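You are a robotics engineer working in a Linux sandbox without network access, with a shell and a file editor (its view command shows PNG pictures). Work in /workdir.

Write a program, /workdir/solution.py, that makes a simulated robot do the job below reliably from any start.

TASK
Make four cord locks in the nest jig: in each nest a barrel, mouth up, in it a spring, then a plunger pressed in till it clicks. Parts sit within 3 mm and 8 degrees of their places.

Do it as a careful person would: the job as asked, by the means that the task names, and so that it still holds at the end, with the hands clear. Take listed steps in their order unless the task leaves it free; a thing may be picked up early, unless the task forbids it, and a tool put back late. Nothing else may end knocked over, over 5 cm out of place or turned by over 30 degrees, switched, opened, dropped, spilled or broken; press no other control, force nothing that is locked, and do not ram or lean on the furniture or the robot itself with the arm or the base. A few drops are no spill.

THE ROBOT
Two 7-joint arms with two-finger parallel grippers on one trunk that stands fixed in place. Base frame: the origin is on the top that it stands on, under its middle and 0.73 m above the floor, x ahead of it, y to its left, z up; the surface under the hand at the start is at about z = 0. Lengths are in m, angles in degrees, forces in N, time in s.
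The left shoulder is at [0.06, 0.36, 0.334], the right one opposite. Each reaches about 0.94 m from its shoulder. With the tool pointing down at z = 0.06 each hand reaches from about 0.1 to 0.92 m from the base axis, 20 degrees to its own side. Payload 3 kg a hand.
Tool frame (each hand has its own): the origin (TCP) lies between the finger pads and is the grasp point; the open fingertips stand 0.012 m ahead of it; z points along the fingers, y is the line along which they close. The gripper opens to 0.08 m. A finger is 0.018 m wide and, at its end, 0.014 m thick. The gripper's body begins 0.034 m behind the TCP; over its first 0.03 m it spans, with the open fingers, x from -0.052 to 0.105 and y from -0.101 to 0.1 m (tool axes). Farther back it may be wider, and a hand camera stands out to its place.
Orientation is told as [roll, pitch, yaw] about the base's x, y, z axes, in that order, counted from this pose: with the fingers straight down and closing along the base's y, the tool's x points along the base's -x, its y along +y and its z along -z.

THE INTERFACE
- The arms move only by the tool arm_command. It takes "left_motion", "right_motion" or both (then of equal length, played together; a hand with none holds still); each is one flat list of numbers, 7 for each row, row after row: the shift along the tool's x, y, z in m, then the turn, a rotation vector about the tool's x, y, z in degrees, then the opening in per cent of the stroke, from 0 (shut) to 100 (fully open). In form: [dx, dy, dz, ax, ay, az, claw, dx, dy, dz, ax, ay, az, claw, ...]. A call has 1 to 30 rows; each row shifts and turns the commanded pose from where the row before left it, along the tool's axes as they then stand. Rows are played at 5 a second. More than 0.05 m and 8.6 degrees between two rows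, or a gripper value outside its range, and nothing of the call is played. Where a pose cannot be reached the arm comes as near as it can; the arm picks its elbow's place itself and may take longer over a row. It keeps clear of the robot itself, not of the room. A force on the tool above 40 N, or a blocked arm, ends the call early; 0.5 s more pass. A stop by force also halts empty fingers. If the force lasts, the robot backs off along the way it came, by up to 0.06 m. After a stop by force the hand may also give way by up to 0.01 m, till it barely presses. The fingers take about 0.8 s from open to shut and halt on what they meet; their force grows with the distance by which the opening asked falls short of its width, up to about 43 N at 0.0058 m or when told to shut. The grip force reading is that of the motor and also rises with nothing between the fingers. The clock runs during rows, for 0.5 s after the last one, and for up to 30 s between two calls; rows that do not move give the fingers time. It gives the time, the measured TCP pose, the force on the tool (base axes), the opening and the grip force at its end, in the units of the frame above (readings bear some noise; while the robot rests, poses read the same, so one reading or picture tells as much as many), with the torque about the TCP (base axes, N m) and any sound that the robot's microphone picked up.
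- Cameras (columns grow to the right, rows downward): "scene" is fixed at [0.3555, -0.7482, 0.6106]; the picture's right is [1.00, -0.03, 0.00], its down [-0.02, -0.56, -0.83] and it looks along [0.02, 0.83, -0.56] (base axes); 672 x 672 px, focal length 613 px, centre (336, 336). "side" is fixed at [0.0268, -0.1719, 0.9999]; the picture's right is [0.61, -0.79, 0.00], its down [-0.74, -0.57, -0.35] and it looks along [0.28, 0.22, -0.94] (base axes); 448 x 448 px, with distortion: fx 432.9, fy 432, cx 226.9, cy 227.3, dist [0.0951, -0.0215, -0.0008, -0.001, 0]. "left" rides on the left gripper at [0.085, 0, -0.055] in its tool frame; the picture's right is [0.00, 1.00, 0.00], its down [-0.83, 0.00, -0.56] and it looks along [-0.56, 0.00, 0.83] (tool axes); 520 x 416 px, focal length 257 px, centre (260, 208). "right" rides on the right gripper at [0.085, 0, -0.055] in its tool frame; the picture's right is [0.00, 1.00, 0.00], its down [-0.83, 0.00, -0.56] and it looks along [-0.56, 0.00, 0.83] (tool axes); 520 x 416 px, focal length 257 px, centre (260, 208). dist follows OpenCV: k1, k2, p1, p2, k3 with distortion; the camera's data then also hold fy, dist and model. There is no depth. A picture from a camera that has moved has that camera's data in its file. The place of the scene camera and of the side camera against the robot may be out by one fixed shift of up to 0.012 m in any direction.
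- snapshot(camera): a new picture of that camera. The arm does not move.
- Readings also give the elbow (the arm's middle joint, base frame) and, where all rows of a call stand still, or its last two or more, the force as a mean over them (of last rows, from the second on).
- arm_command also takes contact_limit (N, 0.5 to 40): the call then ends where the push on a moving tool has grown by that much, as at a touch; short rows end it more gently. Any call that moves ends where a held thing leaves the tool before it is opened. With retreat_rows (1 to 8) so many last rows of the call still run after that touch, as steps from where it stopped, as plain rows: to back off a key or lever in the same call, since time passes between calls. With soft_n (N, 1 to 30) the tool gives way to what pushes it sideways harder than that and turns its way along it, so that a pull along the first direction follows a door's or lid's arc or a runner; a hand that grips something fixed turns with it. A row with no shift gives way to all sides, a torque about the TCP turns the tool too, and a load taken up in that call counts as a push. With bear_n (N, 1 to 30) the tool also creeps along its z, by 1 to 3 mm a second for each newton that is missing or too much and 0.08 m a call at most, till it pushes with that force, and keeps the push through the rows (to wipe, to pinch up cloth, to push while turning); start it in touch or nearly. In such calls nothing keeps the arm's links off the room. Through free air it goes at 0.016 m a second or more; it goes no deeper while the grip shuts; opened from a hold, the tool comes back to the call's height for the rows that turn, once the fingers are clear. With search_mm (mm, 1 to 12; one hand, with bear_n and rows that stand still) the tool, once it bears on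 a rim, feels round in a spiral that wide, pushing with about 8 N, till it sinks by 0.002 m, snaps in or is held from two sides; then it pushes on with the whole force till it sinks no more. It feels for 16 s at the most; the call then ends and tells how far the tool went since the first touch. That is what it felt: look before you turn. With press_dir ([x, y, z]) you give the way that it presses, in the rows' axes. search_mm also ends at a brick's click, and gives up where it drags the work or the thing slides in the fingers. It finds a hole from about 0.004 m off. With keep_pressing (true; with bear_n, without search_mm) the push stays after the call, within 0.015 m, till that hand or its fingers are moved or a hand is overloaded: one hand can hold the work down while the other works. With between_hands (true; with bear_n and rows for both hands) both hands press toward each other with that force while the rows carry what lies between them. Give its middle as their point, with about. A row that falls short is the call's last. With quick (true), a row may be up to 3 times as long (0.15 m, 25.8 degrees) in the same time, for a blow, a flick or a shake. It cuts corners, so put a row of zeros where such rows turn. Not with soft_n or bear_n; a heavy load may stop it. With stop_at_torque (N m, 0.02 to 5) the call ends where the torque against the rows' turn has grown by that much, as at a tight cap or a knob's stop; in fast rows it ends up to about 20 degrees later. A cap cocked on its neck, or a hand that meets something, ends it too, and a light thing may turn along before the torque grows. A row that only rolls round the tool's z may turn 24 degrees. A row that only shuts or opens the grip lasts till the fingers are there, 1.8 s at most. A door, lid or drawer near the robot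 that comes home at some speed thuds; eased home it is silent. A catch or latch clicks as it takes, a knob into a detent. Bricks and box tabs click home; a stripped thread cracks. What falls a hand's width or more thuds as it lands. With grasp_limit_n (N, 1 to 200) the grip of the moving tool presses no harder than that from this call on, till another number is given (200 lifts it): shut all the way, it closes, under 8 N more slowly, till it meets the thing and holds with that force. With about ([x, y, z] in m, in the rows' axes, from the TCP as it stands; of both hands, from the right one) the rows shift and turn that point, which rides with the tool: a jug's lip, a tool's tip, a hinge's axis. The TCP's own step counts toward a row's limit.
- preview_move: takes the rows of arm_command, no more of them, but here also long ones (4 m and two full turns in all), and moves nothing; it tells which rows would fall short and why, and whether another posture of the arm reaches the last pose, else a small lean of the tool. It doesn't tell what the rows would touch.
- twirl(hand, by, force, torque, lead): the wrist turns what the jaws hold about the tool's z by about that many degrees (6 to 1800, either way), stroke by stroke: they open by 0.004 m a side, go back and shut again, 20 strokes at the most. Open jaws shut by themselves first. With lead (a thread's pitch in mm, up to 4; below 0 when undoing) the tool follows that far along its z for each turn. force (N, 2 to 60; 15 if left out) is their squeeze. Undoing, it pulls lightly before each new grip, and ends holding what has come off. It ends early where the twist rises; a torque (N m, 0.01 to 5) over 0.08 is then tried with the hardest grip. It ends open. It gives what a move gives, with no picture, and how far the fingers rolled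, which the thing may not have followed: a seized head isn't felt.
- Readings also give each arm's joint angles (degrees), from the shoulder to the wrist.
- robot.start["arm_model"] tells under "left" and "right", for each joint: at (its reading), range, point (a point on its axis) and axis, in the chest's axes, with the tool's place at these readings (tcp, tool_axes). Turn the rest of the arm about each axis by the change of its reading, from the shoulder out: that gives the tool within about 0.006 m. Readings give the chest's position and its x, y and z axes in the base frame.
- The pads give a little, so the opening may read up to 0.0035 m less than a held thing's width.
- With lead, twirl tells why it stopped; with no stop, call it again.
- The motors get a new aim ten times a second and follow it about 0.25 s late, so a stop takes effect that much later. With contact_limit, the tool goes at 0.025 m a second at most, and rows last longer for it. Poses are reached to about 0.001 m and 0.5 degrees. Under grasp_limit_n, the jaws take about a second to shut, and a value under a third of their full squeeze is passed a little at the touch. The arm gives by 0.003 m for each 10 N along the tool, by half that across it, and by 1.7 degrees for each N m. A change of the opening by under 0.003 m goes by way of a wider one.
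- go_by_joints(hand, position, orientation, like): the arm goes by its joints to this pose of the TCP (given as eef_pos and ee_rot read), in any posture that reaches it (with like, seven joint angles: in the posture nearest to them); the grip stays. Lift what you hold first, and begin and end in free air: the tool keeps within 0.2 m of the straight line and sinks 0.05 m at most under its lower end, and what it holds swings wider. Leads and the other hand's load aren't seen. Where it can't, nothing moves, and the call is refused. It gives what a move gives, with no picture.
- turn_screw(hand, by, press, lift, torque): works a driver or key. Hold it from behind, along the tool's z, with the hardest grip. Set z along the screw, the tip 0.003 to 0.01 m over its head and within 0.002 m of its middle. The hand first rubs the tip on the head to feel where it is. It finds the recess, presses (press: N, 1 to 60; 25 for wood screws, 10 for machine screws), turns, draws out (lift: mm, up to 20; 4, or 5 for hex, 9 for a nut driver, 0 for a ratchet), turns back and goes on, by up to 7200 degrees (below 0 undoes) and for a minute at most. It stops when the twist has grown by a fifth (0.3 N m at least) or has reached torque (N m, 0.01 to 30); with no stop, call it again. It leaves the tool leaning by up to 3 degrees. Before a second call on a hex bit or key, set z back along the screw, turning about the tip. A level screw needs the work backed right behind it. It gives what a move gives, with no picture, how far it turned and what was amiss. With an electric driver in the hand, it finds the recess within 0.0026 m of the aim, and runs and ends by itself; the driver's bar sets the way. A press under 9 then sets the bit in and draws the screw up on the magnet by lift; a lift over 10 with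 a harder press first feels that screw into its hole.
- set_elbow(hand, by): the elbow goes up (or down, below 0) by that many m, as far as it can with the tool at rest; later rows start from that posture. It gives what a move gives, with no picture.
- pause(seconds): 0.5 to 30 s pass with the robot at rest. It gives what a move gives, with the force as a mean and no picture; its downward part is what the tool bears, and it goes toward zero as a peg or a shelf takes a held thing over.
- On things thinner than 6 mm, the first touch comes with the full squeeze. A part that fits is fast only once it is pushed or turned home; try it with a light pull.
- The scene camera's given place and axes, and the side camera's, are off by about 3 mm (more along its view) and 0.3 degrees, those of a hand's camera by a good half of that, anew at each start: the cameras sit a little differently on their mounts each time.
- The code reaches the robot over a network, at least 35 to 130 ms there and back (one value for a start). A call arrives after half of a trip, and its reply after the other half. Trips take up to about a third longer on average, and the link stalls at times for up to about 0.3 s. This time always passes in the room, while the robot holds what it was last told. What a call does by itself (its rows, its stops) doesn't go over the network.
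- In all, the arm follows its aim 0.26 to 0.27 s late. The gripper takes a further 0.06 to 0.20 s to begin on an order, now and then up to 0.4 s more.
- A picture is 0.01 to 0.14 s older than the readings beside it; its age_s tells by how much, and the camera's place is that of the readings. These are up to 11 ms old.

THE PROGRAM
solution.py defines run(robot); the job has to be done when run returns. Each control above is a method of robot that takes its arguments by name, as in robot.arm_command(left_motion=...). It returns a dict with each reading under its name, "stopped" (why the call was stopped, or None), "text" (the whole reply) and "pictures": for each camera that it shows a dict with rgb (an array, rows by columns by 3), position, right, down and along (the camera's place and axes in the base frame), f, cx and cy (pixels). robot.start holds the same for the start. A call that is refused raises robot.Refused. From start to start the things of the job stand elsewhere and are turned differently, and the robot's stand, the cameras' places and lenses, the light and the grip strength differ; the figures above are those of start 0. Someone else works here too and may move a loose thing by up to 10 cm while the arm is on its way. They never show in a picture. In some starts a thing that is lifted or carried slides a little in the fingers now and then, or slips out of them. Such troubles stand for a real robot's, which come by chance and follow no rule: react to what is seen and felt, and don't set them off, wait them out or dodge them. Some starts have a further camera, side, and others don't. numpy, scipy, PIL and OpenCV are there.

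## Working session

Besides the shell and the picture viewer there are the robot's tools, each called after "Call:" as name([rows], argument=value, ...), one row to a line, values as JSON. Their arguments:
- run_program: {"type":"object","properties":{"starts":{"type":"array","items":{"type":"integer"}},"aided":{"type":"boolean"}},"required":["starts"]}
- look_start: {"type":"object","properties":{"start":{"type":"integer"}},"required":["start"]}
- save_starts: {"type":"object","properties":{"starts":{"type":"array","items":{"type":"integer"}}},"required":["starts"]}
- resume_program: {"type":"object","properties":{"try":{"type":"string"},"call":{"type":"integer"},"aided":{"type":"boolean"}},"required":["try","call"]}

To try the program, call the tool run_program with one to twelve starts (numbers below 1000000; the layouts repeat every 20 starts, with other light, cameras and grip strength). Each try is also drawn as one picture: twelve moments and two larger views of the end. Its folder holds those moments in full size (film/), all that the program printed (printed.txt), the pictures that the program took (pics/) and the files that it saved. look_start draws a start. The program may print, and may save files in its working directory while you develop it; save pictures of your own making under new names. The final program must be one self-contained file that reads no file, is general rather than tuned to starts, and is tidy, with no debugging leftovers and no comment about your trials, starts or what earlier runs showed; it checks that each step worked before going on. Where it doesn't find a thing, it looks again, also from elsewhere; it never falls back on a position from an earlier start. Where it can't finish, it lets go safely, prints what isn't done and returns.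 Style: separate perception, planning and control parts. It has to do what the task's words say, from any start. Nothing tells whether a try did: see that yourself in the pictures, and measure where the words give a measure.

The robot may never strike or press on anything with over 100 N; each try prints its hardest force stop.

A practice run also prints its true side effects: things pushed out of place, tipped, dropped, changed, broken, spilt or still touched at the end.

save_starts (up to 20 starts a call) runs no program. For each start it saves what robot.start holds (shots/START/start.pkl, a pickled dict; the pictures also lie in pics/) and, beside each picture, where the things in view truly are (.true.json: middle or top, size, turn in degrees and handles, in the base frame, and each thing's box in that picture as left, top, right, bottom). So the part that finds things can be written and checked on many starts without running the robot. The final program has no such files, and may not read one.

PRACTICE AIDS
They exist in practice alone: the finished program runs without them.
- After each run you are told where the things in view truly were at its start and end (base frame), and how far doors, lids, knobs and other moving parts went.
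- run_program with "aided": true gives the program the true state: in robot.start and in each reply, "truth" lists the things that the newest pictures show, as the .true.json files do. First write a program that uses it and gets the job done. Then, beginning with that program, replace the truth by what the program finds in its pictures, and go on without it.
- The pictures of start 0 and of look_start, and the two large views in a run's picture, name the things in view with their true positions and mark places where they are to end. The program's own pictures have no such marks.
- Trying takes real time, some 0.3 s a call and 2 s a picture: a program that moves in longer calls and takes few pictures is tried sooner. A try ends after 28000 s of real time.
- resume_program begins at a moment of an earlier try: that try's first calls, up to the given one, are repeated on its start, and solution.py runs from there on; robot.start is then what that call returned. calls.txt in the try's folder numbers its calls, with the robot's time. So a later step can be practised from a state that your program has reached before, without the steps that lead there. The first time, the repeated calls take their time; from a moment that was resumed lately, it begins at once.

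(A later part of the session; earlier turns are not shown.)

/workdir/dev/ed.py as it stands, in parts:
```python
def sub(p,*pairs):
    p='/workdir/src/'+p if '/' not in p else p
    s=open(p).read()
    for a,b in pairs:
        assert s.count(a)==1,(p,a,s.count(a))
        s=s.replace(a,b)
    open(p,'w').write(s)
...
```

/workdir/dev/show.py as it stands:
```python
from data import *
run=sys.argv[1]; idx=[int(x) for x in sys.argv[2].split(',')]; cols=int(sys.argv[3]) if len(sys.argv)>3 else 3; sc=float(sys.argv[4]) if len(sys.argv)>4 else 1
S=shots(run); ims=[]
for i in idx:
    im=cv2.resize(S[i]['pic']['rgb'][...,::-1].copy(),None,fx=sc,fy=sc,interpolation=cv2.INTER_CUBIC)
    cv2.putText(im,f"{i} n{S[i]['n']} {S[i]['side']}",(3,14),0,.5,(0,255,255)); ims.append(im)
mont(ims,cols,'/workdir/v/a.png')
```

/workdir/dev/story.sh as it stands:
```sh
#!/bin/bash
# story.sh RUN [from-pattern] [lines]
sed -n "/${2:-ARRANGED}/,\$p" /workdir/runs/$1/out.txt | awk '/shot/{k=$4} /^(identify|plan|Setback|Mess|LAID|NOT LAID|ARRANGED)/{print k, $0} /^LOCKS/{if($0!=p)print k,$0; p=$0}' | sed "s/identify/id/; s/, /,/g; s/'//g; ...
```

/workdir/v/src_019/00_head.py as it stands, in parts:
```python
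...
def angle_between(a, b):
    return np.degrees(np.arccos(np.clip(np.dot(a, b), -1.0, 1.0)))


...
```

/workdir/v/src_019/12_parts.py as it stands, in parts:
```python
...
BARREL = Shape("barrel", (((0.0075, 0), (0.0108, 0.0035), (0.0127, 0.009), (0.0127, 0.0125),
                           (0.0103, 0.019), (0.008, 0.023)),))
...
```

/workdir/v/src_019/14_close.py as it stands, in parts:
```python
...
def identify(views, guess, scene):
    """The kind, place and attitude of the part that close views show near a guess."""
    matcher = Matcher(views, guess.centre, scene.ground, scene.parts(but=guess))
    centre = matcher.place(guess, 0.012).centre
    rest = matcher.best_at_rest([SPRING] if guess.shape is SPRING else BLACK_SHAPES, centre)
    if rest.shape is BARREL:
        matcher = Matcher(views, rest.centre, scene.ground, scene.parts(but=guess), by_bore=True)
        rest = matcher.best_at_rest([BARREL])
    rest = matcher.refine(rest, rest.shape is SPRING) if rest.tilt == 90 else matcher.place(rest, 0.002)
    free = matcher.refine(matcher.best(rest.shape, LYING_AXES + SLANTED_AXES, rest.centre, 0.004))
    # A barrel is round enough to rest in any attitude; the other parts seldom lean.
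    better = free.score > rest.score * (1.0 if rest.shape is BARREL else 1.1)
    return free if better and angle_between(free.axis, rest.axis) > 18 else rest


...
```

```bash
cd /workdir && cat dev/ctx.sh; dev/ctx.sh 019_start116 "touched something" 1 14 6 200; echo; dev/ctx.sh 019_start150 "touched something" 1 14 6 200; echo; dev/ctx.sh 019_start133 "no way was found" 1 8 3 160
```

```text
#!/bin/bash
# ctx.sh run pattern nth before after
f=/workdir/runs/$1/out.txt; n=$(grep -n "$2" $f | sed -n ${3:-1}p | cut -d: -f1); sed -n "$((n-${4:-8})),$((n+${5:-0}))p" $f | sed "s/{'contact_limit': \([0-9]*\)}/T\1/; s/{'grasp_limit_n': \([0-9]*\)}/G\1/; s/, / /g; s/  */ /g" | cut -c1-${6:-170}
 . 325 t560 r J [-1 0 1 0 0 0 0] -> [451.8 -337.4 220.3] [0.1 -0.1 0.0] F [0.4 -0.1 -0.8] w 16.9 
 . 326 t563 r J [ 1 0 -1 0 0 0 0] -> [478.5 -369.1 320.0] [-0.1 0.0 80.0] F [0.7 0.9 -0.1] w 16.9 
 . 327 shot 103 right
identify 2 spring [0.4841 -0.3362 0.007] [0.0 0.0 1.0] tilt 0 q 0.93
plan ('left' 'lean' 44 -0.003 'put' [0.0 44.0 -120.0] [0.306 -0.078 0.011] 2 11.4)
 . 328 t578 l 1 x [0. 0. 0.] -> [420.1 519.4 359.7] [0.0 -0.1 0.1] F [0.0 0.4 -0.7] w 17.5 
 . 329 t580 r J [ 1 0 -1 0 0 0 0] -> [420.2 -520.6 360.0] [-0.1 0.0 -0.1] F [0.7 -0.6 0.1] w 16.9 
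 . 330 t584 l J [-1 0 0 0 0 0 0] -> [432.5 89.6 294.8] [13.2 17.1 -80.7] F [-0.1 0.2 -0.2] w 17.5 
 . 331 t586 l J [-1 0 1 0 0 1 0] -> [401.2 -222.8 99.8] [-0.1 43.9 -174.7] F [0.3 0.7 0.0] w 17.5 
 . 332 t588 l J [-1 0 2 0 -1 1 0] -> [432.1 -339.8 91.8] [-0.1 43.9 -174.9] F [0.8 -0.5 -0.8] w 17.5 
 . 333 shot 104 left
relocate 1 [-0.1 -0.2 0. ] 0.97
relocate 1 [-0.1 -0.2 0. ] 0.97
 . 334 t592 l 9 x [-14.5 0.2 84. ] T5 -> [474.6 -335.5 30.3] [-0.1 44.0 -174.9] F [-0.6 0.2 -0.4] w 17.5 ["stopped in row 9 (left hand): the force on the tool changed by as much as was asked; the comm
Setback: the hand touched something on its way.
 . 335 t594 l 7 x [ 12.7 -0.2 -74. ] -> [432.2 -340.7 93.2] [-0.1 43.9 -175.0] F [-0.4 0.1 0.0] w 17.5 
 . 336 t596 l J [0 0 0 0 0 0 0] -> [402.1 -222.6 100.1] [0.2 43.9 -174.8] F [0.3 0.7 -0.8] w 17.5 
 . 337 t599 l J [ 1 0 -1 0 0 0 0] -> [432.2 88.8 294.9] [13.2 17.2 -80.9] F [0.6 0.5 -0.2] w 17.5 
 . 338 t602 l J [ 1 0 -1 0 0 0 0] -> [419.8 519.9 359.7] [0.0 0.1 0.0] F [0.2 -0.4 0.2] w 17.5 
 . 339 t603 r 1 x [0. 0. 0.] -> [420.2 -520.6 360.0] [-0.2 0.0 0.0] F [0.2 0.0 0.3] w 40.0 
 . 340 t608 r J [ 1 0 -1 0 0 0 0] -> [539.7 -440.7 340.3] [0.1 10.1 179.9] F [0.2 0.0 -0.5] w 40.0 

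 . 395 shot 118 right
 . 396 t618 r J [-4 0 4 0 -2 0 1] -> [309.2 16.5 92.1] [0.0 -20.1 -119.8] F [0.3 -0.8 -0.2] w 17.2 
 . 397 shot 119 right
identify 4 spring [0.296 -0.0068 0.022] [-0.23 0.973 -0.0] tilt 90 q 0.60
plan ('left' 'lean' 15 0.0 'put' [0.0 15.0 -150.0] [0.296 0.356 0.0] None 5.5)
 . 398 t629 l 1 x [0. 0. 0.] -> [420.0 520.6 359.8] [0.0 0.0 0.1] F [-1.0 0.5 -0.4] w 17.9 
 . 399 t633 r J [0 0 0 0 0 0 0] -> [439.1 -180.8 239.4] [9.7 -1.8 119.8] F [0.8 0.6 -0.2] w 17.2 
 . 400 t635 r J [ 1 0 -1 0 -1 0 0] -> [419.7 -520.8 360.6] [0.1 0.1 0.0] F [-0.3 0.1 -0.1] w 17.2 
 . 401 t638 l J [-1 0 1 0 0 0 0] -> [434.6 181.6 234.2] [0.0 7.9 -37.8] F [0.4 0.2 -0.3] w 17.9 
 . 402 t640 l J [-2 0 2 0 -1 0 1] -> [295.6 -5.7 91.7] [0.3 15.1 -76.7] F [-0.1 0.7 0.1] w 17.9 
 . 403 shot 120 left
relocate 1 [ 2.6 -2.4 0. ] 0.43
relocate 1 [ 2.6 -2.4 0. ] 0.43
 . 404 t643 l 6 x [-18. 1.9 56. ] T5 -> [298.6 -8.2 37.2] [0.3 15.0 -76.6] F [-1.1 -0.3 -0.1] w 17.9 ["stopped in row 6 (left hand): the force on the tool changed by as much as was asked; the commande
Setback: the hand touched something on its way.
 . 405 t644 l 5 x [ 16.8 -1.8 -52.3] -> [295.4 -4.3 93.1] [0.3 14.9 -76.6] F [0.2 0.2 0.6] w 17.9 
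 . 406 t647 l J [0 0 0 0 0 0 0] -> [434.5 181.2 233.9] [0.2 7.7 -37.9] F [-0.2 -0.7 0.2] w 17.9 
 . 407 t649 l J [ 1 0 -1 0 0 0 0] -> [420.3 519.9 360.2] [-0.3 -0.2 0.0] F [0.5 -0.4 0.0] w 17.9 
 . 408 t650 r 1 x [0. 0. 0.] -> [419.9 -520.5 360.0] [0.1 0.1 0.0] F [0.3 0.0 -0.3] w 40.2 
 . 409 t655 r J [ 1 0 -1 0 0 0 0] -> [539.8 -439.9 340.2] [0.0 10.1 -180.0] F [0.7 -0.1 -0.2] w 40.2 
 . 410 shot 121 right

sag spring 0.0
 . 481 t792 l 1 x [ 0. 0. 10.5] T3 -> [305.1 -68.9 45.6] [0.2 -0.1 -15.0] F [-0.3 -0.1 0.2] w 9.1 
RELEASE
 . 482 t793 l 1 x [0. 0. 0.] -> [305.0 -68.9 45.5] [0.2 -0.1 -15.0] F [0.3 0.5 0.3] w 16.9 
 . 483 t794 l 4 x [ 0.2 0.2 -46.6] -> [305.6 -67.9 92.5] [0.2 -0.2 -15.0] F [0.0 0.0 0.3] w 16.9 
 . 484 shot 156 left
 count 2 [ 0.305 -0.068] 
LOCKS [2 1 1 1]
Setback: no way was found to look at the spring.
 . 485 t797 l J [ 1 0 -1 0 0 0 0] -> [505.0 214.0 237.7] [0.1 0.1 -7.6] F [-0.9 -0.3 -0.7] w 16.9 
 . 486 t800 l J [ 1 0 -1 0 0 0 0] -> [421.3 518.9 359.6] [0.0 -0.2 -0.1] F [-1.0 -0.7 0.2] w 16.9 
 . 487 t801 r 1 x [0. 0. 0.] -> [420.0 -519.8 359.8] [0.0 0.0 -0.1] F [-0.1 -0.5 -1.2] w 40.3 
```

```bash
cd /workdir && dev/story.sh 019_start116 ARRANGED 40; echo; grep -n "stopped in row 9" runs/019_start116/out.txt | cut -c1-600; cat runs/019_start116/printed.txt | tail -5; ls runs/019_start116; python3 dev/show.py 019_start116 103,104 2 1.5
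```

```text
 ARRANGED at call 181
78 LOCKS [3,1,0,0]
80 id 2 barrel [.182,-.207,.011] [.0,.0,1.0] tilt 0 q 2.48
80 plan (left,lean,-15,.0,put,[.0,-15.0,-135.0],[.306,-.078,.008],2,4.7)
87 LOCKS [3,1,1,0]
89 id 2 barrel [.348,.084,.015] [.0,.0,1.0] tilt 0 q 2.09
89 plan (left,lean,0,.0,put,[.0,.0,-75.0],[.306,-.033,.008],3,3.6)
93 LOCKS [3,1,1,1]
95 id 2 spring [.470,-.397,.007] [.0,.0,1.0] tilt 0 q 0.73
95 plan (right,lean,15,-.007,put,[.0,15.0,75.0],[.306,-.123,.011],1,7.6)
99 LOCKS [3,2,1,1]
101 id 2 spring [.484,-.336,.007] [.0,.0,1.0] tilt 0 q 0.93
101 plan (left,lean,44,-.003,put,[.0,44.0,-120.0],[.306,-.078,.011],2,11.0)
101  there is no clear way.
103 id 2 spring [.484,-.336,.007] [.0,.0,1.0] tilt 0 q 0.93
103 plan (left,lean,44,-.003,put,[.0,44.0,-120.0],[.306,-.078,.011],2,11.4)
104  the hand touched something on its way.
132 id 2 spring [.192,-.020,.007] [.0,.0,1.0] tilt 0 q 0.88
132 plan (right,lean,0,.0,put,[.0,.0,75.0],[.306,-.078,.011],2,2.7)
136 LOCKS [3,2,2,1]
138 id 2 spring [.483,-.336,.007] [.0,.0,1.0] tilt 0 q 0.89
138 plan (right,lean,15,.003,put,[.0,15.0,15.0],[.306,-.033,.011],3,6.5)
142 LOCKS [3,2,2,2]
144 id 2 plunger [.391,-.201,.009] [.0,.0,1.0] tilt 0 q 1.63
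144 plan (right,lean,0,.0,put,[.0,.0,-45.0],[.306,-.123,.024],1,2.2)
148 LOCKS [3,3,2,2]
150 id 2 plunger [.202,-.068,.009] [.0,.0,1.0] tilt 0 q 1.72
150 plan (left,lean,0,.0,put,[.0,.0,-120.0],[.306,-.078,.024],2,1.6)
157 LOCKS [3,3,3,2]
159 id 2 plunger [.292,-.093,.029] [.195,-.603,-.774] tilt 141 q 1.67
161 id 4 plunger [.295,-.102,.024] [-.368,.881,.298] tilt 73 q 1.49
161 plan (left,lean,-10,.007,put,[.0,50.0,45.0],[.382,.228,.0],None,7.8)
164 id 2 plunger [.385,.230,.009] [.0,.0,1.0] tilt 0 q 1.69
164 plan (left,lean,0,.0,put,[.0,.0,45.0],[.306,-.033,.024],3,1.3)
168 LOCKS [3,3,3,3]

516:   . 334 t592 l 9 x [-14.5   0.2  84. ] {'contact_limit': 5} -> [474.6, -335.5, 30.3] [-0.1, 44.0, -174.9] F [-0.6, 0.2, -0.4] w 17.5 ["stopped in row 9 (left hand): the force on the tool changed by as much as was asked; the commanded pose now lies on the row's line, as far along as th"]
All four cord locks are made.
calls.txt
film
film.png
out.txt
pics
printed.txt
shots.pkl
solution.py
start.pkl
world1.pkl
world5.pkl
world6.pkl
```

View /workdir/v/a.png

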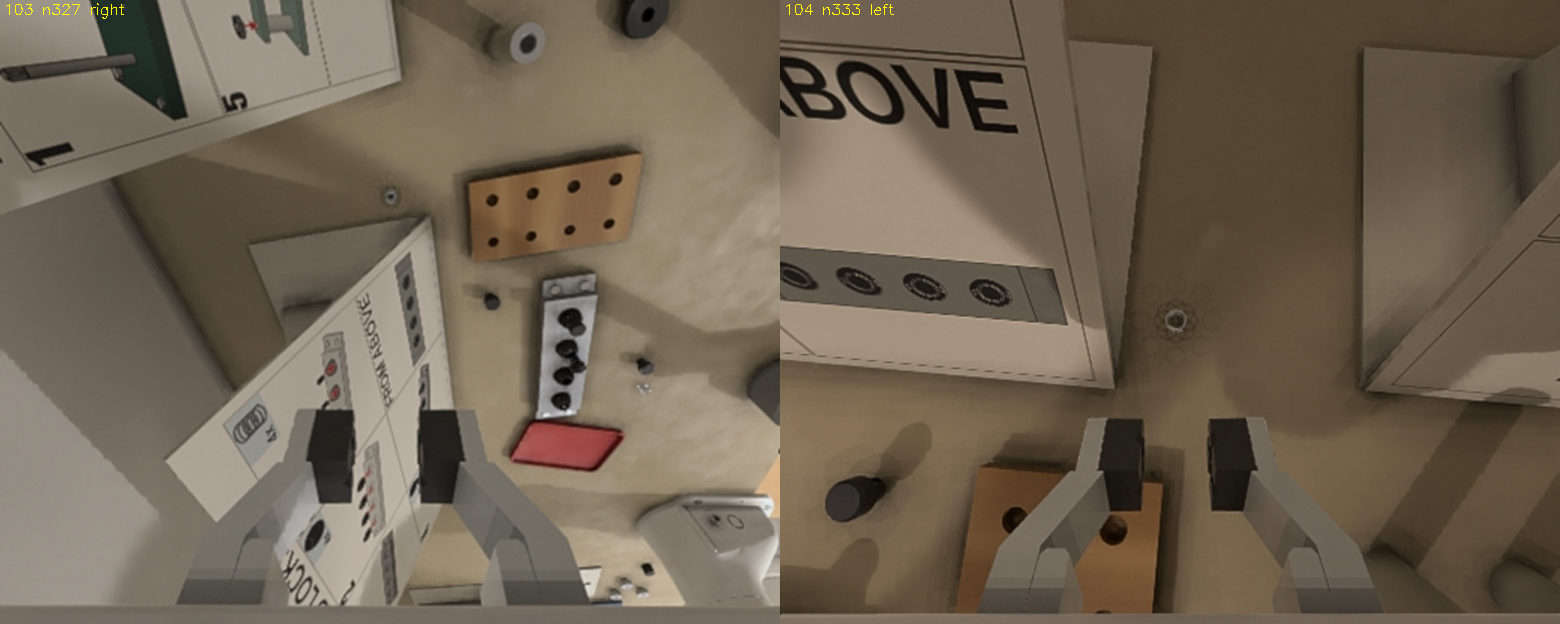

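```bash
cd /workdir && python3 - <<'E'
import sys; sys.path.insert(0,'dev')
from ed import *
sub('13_scene' if False else '14_close', ('''    better = free.score > rest.score * (1.0 if rest.shape is BARREL else 1.1)
    return free if better and angle_between(free.axis, rest.axis) > 18 else rest
''','''    margin = 0 if rest.shape is BARREL else 0.1 * max(rest.score, rest.shape.radius * rest.shape.height)
    return free if free.score > rest.score + margin and angle_between(free.axis, rest.axis) > 18 else rest
''')) if False else None
E
cat dev/ed.py
```

```text
def sub(p,*pairs):
    p='/workdir/src/'+p if '/' not in p else p
    s=open(p).read()
    for a,b in pairs:
        assert s.count(a)==1,(p,a,s.count(a))
        s=s.replace(a,b)
    open(p,'w').write(s)
def between(p,a,b,new):
    p='/workdir/src/'+p if '/' not in p else p
    s=open(p).read(); i=s.index(a); j=s.index(b,i) if b else len(s)
    open(p,'w').write(s[:i]+new+s[j:])
```

```bash
cd /workdir && python3 - <<'E'
import sys; sys.path.insert(0,'dev')
from ed import *
sub('14_close.py', ('''    better = free.score > rest.score * (1.0 if rest.shape is BARREL else 1.1)
    return free if better and angle_between(free.axis, rest.axis) > 18 else rest
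''','''    margin = 0 if rest.shape is BARREL else 0.1 * max(rest.score, 4 * rest.shape.radius ** 2)
    better = free.score > rest.score + margin
    return free if better and angle_between(free.axis, rest.axis) > 18 else rest
'''))
E
cat src/*.py dev/spy.py > solution.py && python3 -c "import ast;ast.parse(open('solution.py').read())"
```

```text
(no output)
```

Call:
run_program(starts=[200,201,202,203,204,205,206,207,208,209,210,211], aided=true)

```text
start 200: the program ran to its end; ended at 509 s after 336 calls; force stops 0; side effects: none; picture: runs/020_start200/film.png
truly, at the start (base frame, m): big ball barrel middle [0.164, -0.046, 0.012], turned 107.0 degrees; big ball barrel middle [0.389, -0.036, 0.012], turned -152.0 degrees; short steel spring middle [0.236, 0.097, 0.003], turned -158.0 degrees; big ball barrel middle [0.255, -0.036, 0.012], turned -39.0 degrees; short steel spring middle [0.427, 0.07, 0.003], turned 121.0 degrees; big ball barrel middle [0.207, 0.052, 0.012], turned 166.0 degrees; short steel spring middle [0.145, -0.155, 0.003], turned -47.0 degrees; big plunger middle [0.182, -0.113, 0.01], turned -10.0 degrees; big plunger middle [0.385, -0.096, 0.01], turned 121.0 degrees; big plunger middle [0.196, -0.223, 0.01], turned -63.0 degrees; big plunger middle [0.454, -0.23, 0.01], turned -85.0 degrees; set of cord locks leaflet middle [0.559, 0.074, 0.133], turned -89.0 degrees; short steel spring coils middle [0.427, 0.07, 0.01], slid to 0.0 (shut 0.0, open 0.007); red barrel tray middle [0.315, 0.195, 0.006], turned -90.0 degrees; short steel spring coils middle [0.236, 0.097, 0.01], slid to 0.0 (shut 0.0, open 0.007); palm press leaflet middle [0.554, -0.54, 0.133], turned -90.0 degrees
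truly, at the end (base frame, m): big ball barrel middle [0.305, 0.068, 0.02], turned 76.0 degrees; big ball barrel middle [0.305, -0.068, 0.02], turned -168.0 degrees; short steel spring middle [0.304, 0.022, 0.014], turned -117.0 degrees; big ball barrel middle [0.305, 0.022, 0.02], turned -98.0 degrees; short steel spring middle [0.306, 0.068, 0.014], turned -44.0 degrees; big ball barrel middle [0.305, -0.022, 0.02], turned 134.0 degrees; big plunger middle [0.305, -0.022, 0.033], turned 20.0 degrees; big plunger middle [0.305, -0.068, 0.033], turned 76.0 degrees; big plunger middle [0.305, 0.022, 0.033], turned -93.0 degrees; big plunger middle [0.305, 0.068, 0.033], turned -24.0 degrees; palm press leaflet middle [0.554, -0.54, 0.133], turned -90.0 degrees; spacer sleeve middle [0.375, -0.4, 0.038], turned 90.0 degrees; spacer sleeve middle [0.375, -0.34, 0.038], turned 90.0 degrees; steel ram middle [0.38, -0.755, 0.057], turned 90.0 degrees; black thumb nut middle [0.315, -0.395, 0.008], turned 90.0 degrees; funnel and spout holder middle [0.335, 0.69, 0.009], turned -90.0 degrees
truly, parts that move: short steel spring coils slides from 0 (shut) to 7 (open) mm: 0 at the start, 0 to 0.5 on the way, 0.3 at the end
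All four cord locks are made.

start 201: the program ran to its end; ended at 760 s after 417 calls; force stops 0; side effects: none; picture: runs/020_start201/film.png
truly, at the start (base frame, m): big ball barrel middle [0.294, 0.137, 0.016], turned 79.0 degrees; short steel spring middle [0.388, -0.202, 0.003], turned -13.0 degrees; big ball barrel middle [0.398, 0.207, 0.012], turned 71.0 degrees; short steel spring middle [0.407, -0.166, 0.003], turned -143.0 degrees; big ball barrel middle [0.379, -0.119, 0.012], turned -19.0 degrees; big ball barrel middle [0.179, -0.014, 0.012], turned 45.0 degrees; short steel spring middle [0.409, -0.406, 0.003], turned 102.0 degrees; big plunger middle [0.201, -0.122, 0.01], turned 138.0 degrees; big plunger middle [0.257, -0.085, 0.01], turned 22.0 degrees; big plunger middle [0.206, -0.165, 0.01], turned -29.0 degrees; big plunger middle [0.407, -0.061, 0.01], turned -167.0 degrees; set of cord locks leaflet middle [0.587, -0.081, 0.133], turned -98.0 degrees; spacer sleeve middle [0.375, -0.44, 0.038], turned 90.0 degrees; short steel spring coils middle [0.409, -0.406, 0.01], slid to 0.0 (shut 0.0, open 0.007); spacer sleeve middle [0.375, -0.5, 0.038], turned 90.0 degrees; short steel spring coils middle [0.388, -0.202, 0.01], slid to 0.0 (shut 0.0, open 0.007)
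truly, at the end (base frame, m): big ball barrel middle [0.304, -0.033, 0.02], turned 63.0 degrees; big ball barrel middle [0.305, -0.123, 0.02], turned -5.0 degrees; big ball barrel middle [0.305, -0.167, 0.02], turned 29.0 degrees; big ball barrel middle [0.304, -0.077, 0.02], turned 64.0 degrees; big plunger middle [0.305, -0.167, 0.033], turned 78.0 degrees; big plunger middle [0.305, -0.123, 0.033], turned -23.0 degrees; big plunger middle [0.304, -0.077, 0.033], turned -14.0 degrees; big plunger middle [0.304, -0.033, 0.033], turned 148.0 degrees; spacer sleeve middle [0.375, -0.5, 0.038], turned 90.0 degrees; palm press leaflet middle [0.554, -0.64, 0.133], turned -90.0 degrees; spacer sleeve middle [0.375, -0.44, 0.038], turned 90.0 degrees; yellow inlet funnel middle [0.335, 0.66, 0.031], turned 90.0 degrees; black thumb nut middle [0.315, -0.495, 0.008], turned 90.0 degrees; funnel and spout holder middle [0.335, 0.59, 0.009], turned -90.0 degrees; brass nest die middle [0.255, -0.505, 0.01], turned 90.0 degrees; black thumb nut middle [0.27, -0.44, 0.008], turned 90.0 degrees
truly, parts that move: short steel spring coils slides from 0 (shut) to 7 (open) mm: 0 at the start, 0 to 0.5 on the way, 0.3 at the end
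All four cord locks are made.

start 202: the program ran to its end; ended at 592 s after 357 calls; force stops 0; side effects: none; picture: runs/020_start202/film.png
truly, at the start (base frame, m): big ball barrel middle [0.405, -0.028, 0.012], turned -136.0 degrees; big ball barrel middle [0.176, 0.15, 0.012], turned 128.0 degrees; short steel spring middle [0.22, -0.236, 0.003], turned 152.0 degrees; big ball barrel middle [0.235, 0.052, 0.012], turned -145.0 degrees; big ball barrel middle [0.412, 0.101, 0.012], turned -135.0 degrees; short steel spring middle [0.254, -0.068, 0.003], turned -120.0 degrees; big plunger middle [0.407, 0.042, 0.01], turned 105.0 degrees; big plunger middle [0.555, -0.163, 0.01], turned 9.0 degrees; big plunger middle [0.168, -0.126, 0.01], turned -172.0 degrees; big plunger middle [0.424, -0.241, 0.01], turned 48.0 degrees; set of cord locks leaflet middle [0.547, 0.102, 0.133], turned -89.0 degrees; palm press leaflet middle [0.554, -0.49, 0.133], turned -90.0 degrees; spacer sleeve middle [0.375, -0.29, 0.038], turned 90.0 degrees; spacer sleeve middle [0.375, -0.35, 0.038], turned 90.0 degrees; black thumb nut middle [0.315, -0.345, 0.008], turned 90.0 degrees; spring and plunger holder middle [0.33, -0.145, 0.006], turned -90.0 degrees
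truly, at the end (base frame, m): big ball barrel middle [0.305, 0.073, 0.02], turned -76.0 degrees; big ball barrel middle [0.305, 0.118, 0.02], turned 102.0 degrees; big ball barrel middle [0.305, -0.018, 0.02], turned -141.0 degrees; big ball barrel middle [0.305, 0.028, 0.02], turned -71.0 degrees; big plunger middle [0.305, -0.018, 0.033], turned 60.0 degrees; big plunger middle [0.305, 0.118, 0.033], turned 25.0 degrees; big plunger middle [0.305, 0.028, 0.033], turned -127.0 degrees; big plunger middle [0.305, 0.073, 0.033], turned 107.0 degrees; palm press leaflet middle [0.554, -0.49, 0.133], turned -90.0 degrees; steel ram middle [0.38, -0.705, 0.057], turned 90.0 degrees; spacer sleeve middle [0.375, -0.35, 0.038], turned 90.0 degrees; green press bridge middle [0.315, -0.63, 0.012], turned 0.0 degrees; ram holder middle [0.38, -0.705, 0.019], turned -90.0 degrees; spacer sleeve middle [0.375, -0.29, 0.038], turned 90.0 degrees; black thumb nut middle [0.315, -0.345, 0.008], turned 90.0 degrees; funnel and spout holder middle [0.335, 0.74, 0.009], turned -90.0 degrees
truly, parts that move: short steel spring coils slides from 0 (shut) to 7 (open) mm: 0 at the start, 0 to 0.5 on the way, 0.3 at the end
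All four cord locks are made.

start 203: the program did not end by itself; ended at 87 s after 64 calls; force stops 0; side effects: none; picture: runs/020_start203/film.png
truly, at the start (base frame, m): big ball barrel middle [0.186, -0.104, 0.012], turned -74.0 degrees; short steel spring middle [0.297, 0.033, 0.003], turned 138.0 degrees; big ball barrel middle [0.102, 0.129, 0.012], turned -176.0 degrees; big ball barrel middle [0.283, 0.324, 0.012], turned -21.0 degrees; big ball barrel middle [0.32, 0.275, 0.012], turned -85.0 degrees; big plunger middle [0.346, 0.055, 0.01], turned -36.0 degrees; big plunger middle [0.386, 0.002, 0.01], turned 42.0 degrees; big plunger middle [0.346, -0.057, 0.01], turned -127.0 degrees; big plunger middle [0.326, 0.103, 0.01], turned -7.0 degrees; set of cord locks leaflet middle [0.529, -0.043, 0.133], turned -90.0 degrees; palm press leaflet middle [0.504, -0.54, 0.133], turned -90.0 degrees; spacer sleeve middle [0.325, -0.34, 0.038], turned 90.0 degrees; spacer sleeve middle [0.325, -0.4, 0.038], turned 90.0 degrees; spring and plunger holder middle [0.28, -0.195, 0.006], turned -90.0 degrees; red barrel tray middle [0.265, 0.195, 0.006], turned -90.0 degrees
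truly, at the end (base frame, m): big ball barrel middle [0.186, -0.104, 0.012], turned -74.0 degrees; short steel spring middle [0.297, 0.033, 0.003], turned 138.0 degrees; big ball barrel middle [0.102, 0.129, 0.012], turned -176.0 degrees; short steel spring middle [0.2, -0.051, 0.003], turned -124.0 degrees; big ball barrel middle [0.283, 0.324, 0.012], turned -21.0 degrees; big ball barrel middle [0.32, 0.275, 0.012], turned -85.0 degrees; big plunger middle [0.346, 0.055, 0.01], turned -36.0 degrees; big plunger middle [0.386, 0.002, 0.01], turned 42.0 degrees; big plunger middle [0.346, -0.057, 0.01], turned -127.0 degrees; big plunger middle [0.326, 0.103, 0.01], turned -7.0 degrees; short steel spring coils middle [0.2, -0.051, 0.01], slid to 0.0 (shut 0.0, open 0.007); short steel spring coils middle [0.19, 0.053, 0.01], slid to 0.0 (shut 0.0, open 0.007); short steel spring coils middle [0.297, 0.033, 0.01], slid to 0.0 (shut 0.0, open 0.007); spring and plunger holder middle [0.28, -0.195, 0.006], turned -90.0 degrees; red barrel tray middle [0.265, 0.195, 0.006], turned -90.0 degrees; set of cord locks leaflet middle [0.529, -0.043, 0.133], turned -90.0 degrees
truly, parts that move: short steel spring coils slides from 0 (shut) to 7 (open) mm: 0 at the start, 0 to 0 on the way, 0 at the end

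start 204: the program ran to its end; ended at 765 s after 390 calls; force stops 0; side effects: none; picture: runs/020_start204/film.png
truly, at the start (base frame, m): big ball barrel middle [0.239, 0.103, 0.016], turned 159.0 degrees; big ball barrel middle [0.43, 0.127, 0.012], turned -91.0 degrees; big ball barrel middle [0.086, 0.046, 0.012], turned -16.0 degrees; big ball barrel middle [0.062, 0.125, 0.012], turned -25.0 degrees; big plunger middle [0.126, -0.154, 0.01], turned 59.0 degrees; big plunger middle [0.191, -0.049, 0.01], turned -63.0 degrees; big plunger middle [0.303, -0.107, 0.01], turned -82.0 degrees; big plunger middle [0.098, -0.087, 0.01], turned -168.0 degrees; set of cord locks leaflet middle [0.501, -0.12, 0.133], turned -86.0 degrees
truly, at the end (base frame, m): big ball barrel middle [0.255, -0.028, 0.02], turned 145.0 degrees; big ball barrel middle [0.255, -0.118, 0.02], turned -97.0 degrees; big ball barrel middle [0.254, -0.073, 0.02], turned 43.0 degrees; big ball barrel middle [0.254, 0.017, 0.02], turned 17.0 degrees; big plunger middle [0.254, -0.073, 0.033], turned 89.0 degrees; big plunger middle [0.255, -0.118, 0.033], turned -19.0 degrees; big plunger middle [0.255, -0.028, 0.033], turned -142.0 degrees; big plunger middle [0.254, 0.017, 0.033], turned 162.0 degrees; palm press leaflet middle [0.504, -0.59, 0.133], turned -90.0 degrees; spacer sleeve middle [0.325, -0.45, 0.038], turned 90.0 degrees; spacer sleeve middle [0.325, -0.39, 0.038], turned 90.0 degrees; black thumb nut middle [0.265, -0.445, 0.008], turned 90.0 degrees; funnel and spout holder middle [0.285, 0.64, 0.009], turned -90.0 degrees; yellow inlet funnel middle [0.285, 0.71, 0.031], turned 90.0 degrees; brass nest die middle [0.205, -0.455, 0.01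], turned 90.0 degrees; steel ram middle [0.33, -0.805, 0.057], turned 90.0 degrees
truly, parts that move: short steel spring coils slides from 0 (shut) to 7 (open) mm: 0 at the start, 0 to 0.5 on the way, 0.3 at the end
All four cord locks are made.

start 205: the program did not end by itself; ended at 90 s after 65 calls; force stops 0; side effects: none; picture: runs/020_start205/film.png
truly, at the start (base frame, m): big ball barrel middle [0.152, -0.024, 0.012], turned 50.0 degrees; short steel spring middle [0.193, -0.213, 0.003], turned -34.0 degrees; big ball barrel middle [0.195, 0.097, 0.012], turned 114.0 degrees; short steel spring middle [0.169, 0.032, 0.003], turned 59.0 degrees; big ball barrel middle [0.34, 0.342, 0.012], turned 49.0 degrees; short steel spring middle [0.397, 0.065, 0.003], turned -176.0 degrees; big ball barrel middle [0.365, 0.025, 0.012], turned -179.0 degrees; short steel spring middle [0.374, -0.079, 0.003], turned -49.0 degrees; big plunger middle [0.376, 0.117, 0.01], turned -1.0 degrees; big plunger middle [0.206, 0.036, 0.01], turned 118.0 degrees; big plunger middle [0.349, 0.068, 0.01], turned 45.0 degrees; big plunger middle [0.229, 0.103, 0.01], turned 97.0 degrees; spacer sleeve middle [0.375, -0.29, 0.038], turned 90.0 degrees; set of cord locks leaflet middle [0.593, 0.063, 0.133], turned -80.0 degrees; short steel spring coils middle [0.374, -0.079, 0.01], slid to 0.0 (shut 0.0, open 0.007); spring and plunger holder middle [0.33, -0.145, 0.006], turned -90.0 degrees
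truly, at the end (base frame, m): big ball barrel middle [0.152, -0.024, 0.012], turned 50.0 degrees; big ball barrel middle [0.195, 0.097, 0.012], turned 114.0 degrees; short steel spring middle [0.169, 0.032, 0.003], turned 59.0 degrees; big ball barrel middle [0.34, 0.342, 0.012], turned 49.0 degrees; short steel spring middle [0.397, 0.065, 0.003], turned -176.0 degrees; big ball barrel middle [0.365, 0.025, 0.012], turned -179.0 degrees; short steel spring middle [0.374, -0.079, 0.003], turned -49.0 degrees; big plunger middle [0.376, 0.117, 0.01], turned -1.0 degrees; big plunger middle [0.206, 0.036, 0.01], turned 118.0 degrees; big plunger middle [0.349, 0.068, 0.01], turned 45.0 degrees; big plunger middle [0.229, 0.103, 0.01], turned 97.0 degrees; short steel spring coils middle [0.397, 0.065, 0.01], slid to 0.0 (shut 0.0, open 0.007); short steel spring coils middle [0.169, 0.032, 0.01], slid to 0.0 (shut 0.0, open 0.007); short steel spring coils middle [0.374, -0.079, 0.01], slid to 0.0 (shut 0.0, open 0.007); red barrel tray middle [0.315, 0.245, 0.006], turned -90.0 degrees; spring and plunger holder middle [0.33, -0.145, 0.006], turned -90.0 degrees
truly, parts that move: short steel spring coils slides from 0 (shut) to 7 (open) mm: 0 at the start, 0 to 0 on the way, 0 at the end

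start 206: the program ran to its end; ended at 657 s after 363 calls; force stops 0; side effects: none; picture: runs/020_start206/film.png
truly, at the start (base frame, m): big ball barrel middle [0.393, 0.039, 0.012], turned 167.0 degrees; short steel spring middle [0.175, -0.109, 0.003], turned -158.0 degrees; big ball barrel middle [0.181, 0.076, 0.012], turned -119.0 degrees; big ball barrel middle [0.451, 0.211, 0.012], turned -43.0 degrees; short steel spring middle [0.406, -0.122, 0.003], turned -54.0 degrees; big ball barrel middle [0.376, 0.087, 0.012], turned -176.0 degrees; short steel spring middle [0.384, -0.071, 0.003], turned 25.0 degrees; big plunger middle [0.135, -0.088, 0.01], turned -176.0 degrees; big plunger middle [0.122, -0.014, 0.01], turned 28.0 degrees; big plunger middle [0.411, -0.292, 0.01], turned 120.0 degrees; big plunger middle [0.207, -0.033, 0.01], turned 21.0 degrees; spacer sleeve middle [0.375, -0.34, 0.038], turned 90.0 degrees; spacer sleeve middle [0.375, -0.4, 0.038], turned 90.0 degrees; set of cord locks leaflet middle [0.569, -0.047, 0.133], turned -96.0 degrees; short steel spring coils middle [0.406, -0.122, 0.01], slid to 0.0 (shut 0.0, open 0.007); spring and plunger holder middle [0.33, -0.195, 0.006], turned -90.0 degrees
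truly, at the end (base frame, m): big ball barrel middle [0.305, -0.068, 0.02], turned -178.0 degrees; big ball barrel middle [0.306, 0.023, 0.02], turned -79.0 degrees; short steel spring middle [0.305, 0.067, 0.014], turned -4.0 degrees; big ball barrel middle [0.305, 0.067, 0.02], turned -103.0 degrees; big ball barrel middle [0.305, -0.022, 0.02], turned -136.0 degrees; big plunger middle [0.305, -0.022, 0.033], turned 138.0 degrees; big plunger middle [0.306, 0.023, 0.033], turned 73.0 degrees; big plunger middle [0.305, 0.067, 0.033], turned 180.0 degrees; big plunger middle [0.305, -0.068, 0.033], turned 51.0 degrees; palm press leaflet middle [0.554, -0.54, 0.133], turned -90.0 degrees; spacer sleeve middle [0.375, -0.4, 0.038], turned 90.0 degrees; spacer sleeve middle [0.375, -0.34, 0.038], turned 90.0 degrees; steel ram middle [0.38, -0.755, 0.057], turned 90.0 degrees; black thumb nut middle [0.315, -0.395, 0.008], turned 90.0 degrees; green press bridge middle [0.315, -0.68, 0.012], turned 0.0 degrees; brass nest die middle [0.255, -0.405, 0.01], turned 90.0 degrees
truly, parts that move: short steel spring coils slides from 0 (shut) to 7 (open) mm: 0 at the start, 0 to 0.5 on the way, 0.3 at the end
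All four cord locks are made.

start 207: the program ran to its end; ended at 638 s after 364 calls; force stops 0; side effects: none; picture: runs/020_start207/film.png
truly, at the start (base frame, m): big ball barrel middle [0.23, 0.035, 0.012], turned -110.0 degrees; big ball barrel middle [0.409, -0.01, 0.012], turned 86.0 degrees; short steel spring middle [0.154, -0.19, 0.003], turned -104.0 degrees; big ball barrel middle [0.384, 0.284, 0.012], turned 24.0 degrees; big ball barrel middle [0.213, -0.034, 0.012], turned 130.0 degrees; big plunger middle [0.374, -0.083, 0.01], turned 27.0 degrees; big plunger middle [0.404, 0.038, 0.01], turned -78.0 degrees; big plunger middle [0.131, -0.255, 0.01], turned -143.0 degrees; big plunger middle [0.483, -0.233, 0.01], turned 74.0 degrees; set of cord locks leaflet middle [0.585, 0.025, 0.133], turned -101.0 degrees; palm press leaflet middle [0.554, -0.54, 0.133], turned -90.0 degrees; spacer sleeve middle [0.375, -0.34, 0.038], turned 90.0 degrees; spacer sleeve middle [0.375, -0.4, 0.038], turned 90.0 degrees; spring and plunger holder middle [0.33, -0.195, 0.006], turned -90.0 degrees; black thumb nut middle [0.315, -0.395, 0.008], turned 90.0 degrees; red barrel tray middle [0.315, 0.195, 0.006], turned -90.0 degrees
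truly, at the end (base frame, m): big ball barrel middle [0.305, -0.067, 0.02], turned -123.0 degrees; big ball barrel middle [0.305, -0.022, 0.02], turned 85.0 degrees; big ball barrel middle [0.305, 0.068, 0.02], turned -122.0 degrees; big ball barrel middle [0.305, 0.023, 0.02], turned 162.0 degrees; big plunger middle [0.305, -0.022, 0.033], turned 86.0 degrees; big plunger middle [0.305, -0.067, 0.033], turned -33.0 degrees; big plunger middle [0.305, 0.023, 0.033], turned -52.0 degrees; big plunger middle [0.305, 0.068, 0.033], turned 104.0 degrees; palm press leaflet middle [0.554, -0.54, 0.133], turned -90.0 degrees; spacer sleeve middle [0.375, -0.4, 0.038], turned 90.0 degrees; spacer sleeve middle [0.375, -0.34, 0.038], turned 90.0 degrees; steel ram middle [0.38, -0.755, 0.057], turned 90.0 degrees; black thumb nut middle [0.315, -0.395, 0.008], turned 90.0 degrees; funnel and spout holder middle [0.335, 0.69, 0.009], turned -90.0 degrees; green press bridge middle [0.315, -0.68, 0.012], turned 0.0 degrees; brass nest die middle [0.255, -0.405, 0.01], turned 90.0 degrees
truly, parts that move: short steel spring coils slides from 0 (shut) to 7 (open) mm: 0 at the start, 0 to 0.5 on the way, 0.3 at the end
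All four cord locks are made.

start 208: the program ran to its end; ended at 713 s after 467 calls; force stops 0; side effects: none; picture: runs/020_start208/film.png
truly, at the start (base frame, m): big ball barrel middle [0.49, 0.279, 0.012], turned -34.0 degrees; short steel spring middle [0.146, -0.155, 0.003], turned -54.0 degrees; big ball barrel middle [0.35, -0.109, 0.012], turned 124.0 degrees; big ball barrel middle [0.112, 0.229, 0.012], turned 28.0 degrees; short steel spring middle [0.372, -0.059, 0.003], turned 96.0 degrees; big ball barrel middle [0.178, 0.073, 0.012], turned 66.0 degrees; short steel spring middle [0.211, -0.101, 0.003], turned 97.0 degrees; big plunger middle [0.241, -0.003, 0.01], turned -117.0 degrees; big plunger middle [0.192, 0.014, 0.01], turned 69.0 degrees; big plunger middle [0.183, -0.037, 0.01], turned -41.0 degrees; big plunger middle [0.158, -0.084, 0.01], turned 26.0 degrees; set of cord locks leaflet middle [0.591, -0.011, 0.133], turned -88.0 degrees; red barrel tray middle [0.315, 0.195, 0.006], turned -90.0 degrees; short steel spring coils middle [0.372, -0.059, 0.01], slid to 0.0 (shut 0.0, open 0.007); short steel spring coils middle [0.382, -0.004, 0.01], slid to 0.0 (shut 0.0, open 0.007); spring and plunger holder middle [0.33, -0.195, 0.006], turned -90.0 degrees
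truly, at the end (base frame, m): big ball barrel middle [0.305, -0.068, 0.02], turned -81.0 degrees; big ball barrel middle [0.305, 0.067, 0.02], turned -139.0 degrees; big ball barrel middle [0.305, 0.023, 0.02], turned 132.0 degrees; big ball barrel middle [0.306, -0.022, 0.02], turned 59.0 degrees; big plunger middle [0.305, -0.068, 0.033], turned -72.0 degrees; big plunger middle [0.305, 0.023, 0.033], turned 84.0 degrees; big plunger middle [0.305, 0.067, 0.033], turned -26.0 degrees; big plunger middle [0.306, -0.022, 0.033], turned 56.0 degrees; palm press leaflet middle [0.554, -0.54, 0.133], turned -90.0 degrees; spacer sleeve middle [0.375, -0.4, 0.038], turned 90.0 degrees; spacer sleeve middle [0.375, -0.34, 0.038], turned 90.0 degrees; steel ram middle [0.38, -0.755, 0.057], turned 90.0 degrees; black thumb nut middle [0.315, -0.395, 0.008], turned 90.0 degrees; funnel and spout holder middle [0.335, 0.69, 0.009], turned -90.0 degrees; green press bridge middle [0.315, -0.68, 0.012], turned 0.0 degrees; yellow inlet funnel middle [0.335, 0.76, 0.031], turned 90.0 degrees
truly, parts that move: short steel spring coils slides from 0 (shut) to 7 (open) mm: 0 at the start, 0 to 0.5 on the way, 0.3 at the end
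All four cord locks are made.

start 209: the program ran to its end; ended at 724 s after 381 calls; force stops 0; side effects: none; picture: runs/020_start209/film.png
truly, at the start (base frame, m): big ball barrel middle [0.073, 0.16, 0.012], turned 63.0 degrees; short steel spring middle [0.139, -0.005, 0.003], turned 51.0 degrees; big ball barrel middle [0.364, 0.054, 0.012], turned -106.0 degrees; short steel spring middle [0.194, 0.032, 0.003], turned -122.0 degrees; big ball barrel middle [0.309, 0.305, 0.012], turned 31.0 degrees; short steel spring middle [0.067, 0.04, 0.003], turned 34.0 degrees; big ball barrel middle [0.152, 0.044, 0.012], turned -71.0 degrees; short steel spring middle [0.373, -0.102, 0.003], turned -147.0 degrees; big plunger middle [0.323, -0.009, 0.01], turned 29.0 degrees; big plunger middle [0.185, -0.037, 0.01], turned -58.0 degrees; big plunger middle [0.113, -0.124, 0.01], turned 40.0 degrees; big plunger middle [0.268, -0.295, 0.01], turned -96.0 degrees; set of cord locks leaflet middle [0.533, -0.011, 0.133], turned -88.0 degrees; short steel spring coils middle [0.373, -0.102, 0.01], slid to 0.0 (shut 0.0, open 0.007); red barrel tray middle [0.265, 0.195, 0.006], turned -90.0 degrees
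truly, at the end (base frame, m): big ball barrel middle [0.255, 0.068, 0.02], turned 122.0 degrees; big ball barrel middle [0.255, -0.023, 0.02], turned -63.0 degrees; big ball barrel middle [0.255, 0.022, 0.02], turned -28.0 degrees; big ball barrel middle [0.255, -0.067, 0.02], turned -18.0 degrees; big plunger middle [0.255, -0.067, 0.033], turned 74.0 degrees; big plunger middle [0.255, -0.023, 0.033], turned -103.0 degrees; big plunger middle [0.255, 0.068, 0.033], turned -20.0 degrees; big plunger middle [0.255, 0.022, 0.033], turned -126.0 degrees; palm press leaflet middle [0.504, -0.54, 0.133], turned -90.0 degrees; spacer sleeve middle [0.325, -0.4, 0.038], turned 90.0 degrees; spacer sleeve middle [0.325, -0.34, 0.038], turned 90.0 degrees; steel ram middle [0.33, -0.755, 0.057], turned 90.0 degrees; black thumb nut middle [0.265, -0.395, 0.008], turned 90.0 degrees; funnel and spout holder middle [0.285, 0.69, 0.009], turned -90.0 degrees; green press bridge middle [0.265, -0.68, 0.012], turned 0.0 degrees; ram holder middle [0.33, -0.755, 0.019], turned -90.0 degrees
truly, parts that move: short steel spring coils slides from 0 (shut) to 7 (open) mm: 0 at the start, 0 to 0.5 on the way, 0.3 at the end
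All four cord locks are made.

start 210: the program ran to its end; ended at 874 s after 491 calls; force stops 0; side effects: none; picture: runs/020_start210/film.png
truly, at the start (base frame, m): big ball barrel middle [0.174, -0.122, 0.012], turned -146.0 degrees; big ball barrel middle [0.387, 0.063, 0.012], turned 40.0 degrees; short steel spring middle [0.433, -0.165, 0.003], turned 148.0 degrees; big ball barrel middle [0.352, 0.319, 0.012], turned 67.0 degrees; short steel spring middle [0.397, 0.11, 0.003], turned 149.0 degrees; big ball barrel middle [0.38, 0.271, 0.012], turned -163.0 degrees; big plunger middle [0.233, 0.004, 0.01], turned -64.0 degrees; big plunger middle [0.389, -0.29, 0.01], turned -45.0 degrees; big plunger middle [0.235, -0.063, 0.01], turned -170.0 degrees; big plunger middle [0.356, -0.115, 0.01], turned 168.0 degrees; set of cord locks leaflet middle [0.568, 0.111, 0.133], turned -75.0 degrees; spacer sleeve middle [0.375, -0.34, 0.038], turned 90.0 degrees; spacer sleeve middle [0.375, -0.4, 0.038], turned 90.0 degrees; palm press leaflet middle [0.554, -0.54, 0.133], turned -90.0 degrees; black thumb nut middle [0.315, -0.395, 0.008], turned 90.0 degrees; short steel spring coils middle [0.433, -0.165, 0.01], slid to 0.0 (shut 0.0, open 0.007)
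truly, at the end (base frame, m): big ball barrel middle [0.305, -0.023, 0.02], turned -112.0 degrees; short steel spring middle [0.306, 0.022, 0.014], turned -74.0 degrees; big ball barrel middle [0.305, -0.067, 0.02], turned 3.0 degrees; short steel spring middle [0.305, 0.066, 0.014], turned -164.0 degrees; big ball barrel middle [0.305, 0.022, 0.02], turned -16.0 degrees; big ball barrel middle [0.305, 0.067, 0.02], turned 106.0 degrees; big plunger middle [0.305, -0.023, 0.033], turned -3.0 degrees; big plunger middle [0.305, 0.022, 0.033], turned 105.0 degrees; big plunger middle [0.305, -0.067, 0.033], turned 160.0 degrees; big plunger middle [0.305, 0.067, 0.033], turned -117.0 degrees; palm press leaflet middle [0.554, -0.54, 0.133], turned -90.0 degrees; spacer sleeve middle [0.375, -0.4, 0.038], turned 90.0 degrees; spacer sleeve middle [0.375, -0.34, 0.038], turned 90.0 degrees; steel ram middle [0.38, -0.755, 0.057], turned 90.0 degrees; black thumb nut middle [0.315, -0.395, 0.008], turned 90.0 degrees; funnel and spout holder middle [0.335, 0.69, 0.009], turned -90.0 degrees
truly, parts that move: short steel spring coils slides from 0 (shut) to 7 (open) mm: 0 at the start, 0 to 0.5 on the way, 0.3 at the end
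All four cord locks are made.

start 211: the program ran to its end; ended at 544 s after 360 calls; force stops 0; side effects: none; picture: runs/020_start211/film.png
truly, at the start (base frame, m): big ball barrel middle [0.24, -0.06, 0.012], turned 9.0 degrees; short steel spring middle [0.354, -0.278, 0.003], turned -28.0 degrees; big ball barrel middle [0.149, -0.063, 0.012], turned 143.0 degrees; short steel spring middle [0.291, 0.136, 0.01], turned 134.0 degrees; big ball barrel middle [0.214, 0.006, 0.012], turned 11.0 degrees; short steel spring middle [0.229, -0.155, 0.003], turned -36.0 degrees; big ball barrel middle [0.235, 0.217, 0.016], turned -115.0 degrees; short steel spring middle [0.363, -0.083, 0.003], turned -154.0 degrees; big plunger middle [0.197, -0.207, 0.01], turned 177.0 degrees; big plunger middle [0.399, 0.086, 0.01], turned -20.0 degrees; big plunger middle [0.396, -0.016, 0.01], turned -54.0 degrees; big plunger middle [0.156, -0.24, 0.01], turned -148.0 degrees; set of cord locks leaflet middle [0.562, 0.011, 0.133], turned -96.0 degrees; short steel spring coils middle [0.363, -0.083, 0.01], slid to 0.0 (shut 0.0, open 0.007); red barrel tray middle [0.221, 0.214, 0.006], turned -75.0 degrees; spring and plunger holder middle [0.33, -0.195, 0.006], turned -90.0 degrees
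truly, at the end (base frame, m): big ball barrel middle [0.305, -0.022, 0.02], turned 54.0 degrees; big ball barrel middle [0.305, 0.022, 0.02], turned 101.0 degrees; short steel spring middle [0.304, 0.066, 0.02], turned 135.0 degrees; big ball barrel middle [0.306, -0.068, 0.02], turned 13.0 degrees; big ball barrel middle [0.305, 0.067, 0.02], turned -43.0 degrees; big plunger middle [0.305, 0.022, 0.033], turned 147.0 degrees; big plunger middle [0.305, -0.022, 0.033], turned 40.0 degrees; big plunger middle [0.306, -0.068, 0.033], turned -84.0 degrees; big plunger middle [0.305, 0.067, 0.033], turned 92.0 degrees; palm press leaflet middle [0.554, -0.54, 0.133], turned -90.0 degrees; spacer sleeve middle [0.375, -0.4, 0.038], turned 90.0 degrees; spacer sleeve middle [0.375, -0.34, 0.038], turned 90.0 degrees; steel ram middle [0.38, -0.755, 0.057], turned 90.0 degrees; black thumb nut middle [0.315, -0.395, 0.008], turned 90.0 degrees; funnel and spout holder middle [0.335, 0.69, 0.009], turned -90.0 degrees; green press bridge middle [0.315, -0.68, 0.012], turned 0.0 degrees
truly, parts that move: short steel spring coils slides from 0 (shut) to 7 (open) mm: 0 at the start, 0 to 0.5 on the way, 0.3 at the end
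All four cord locks are made.
```

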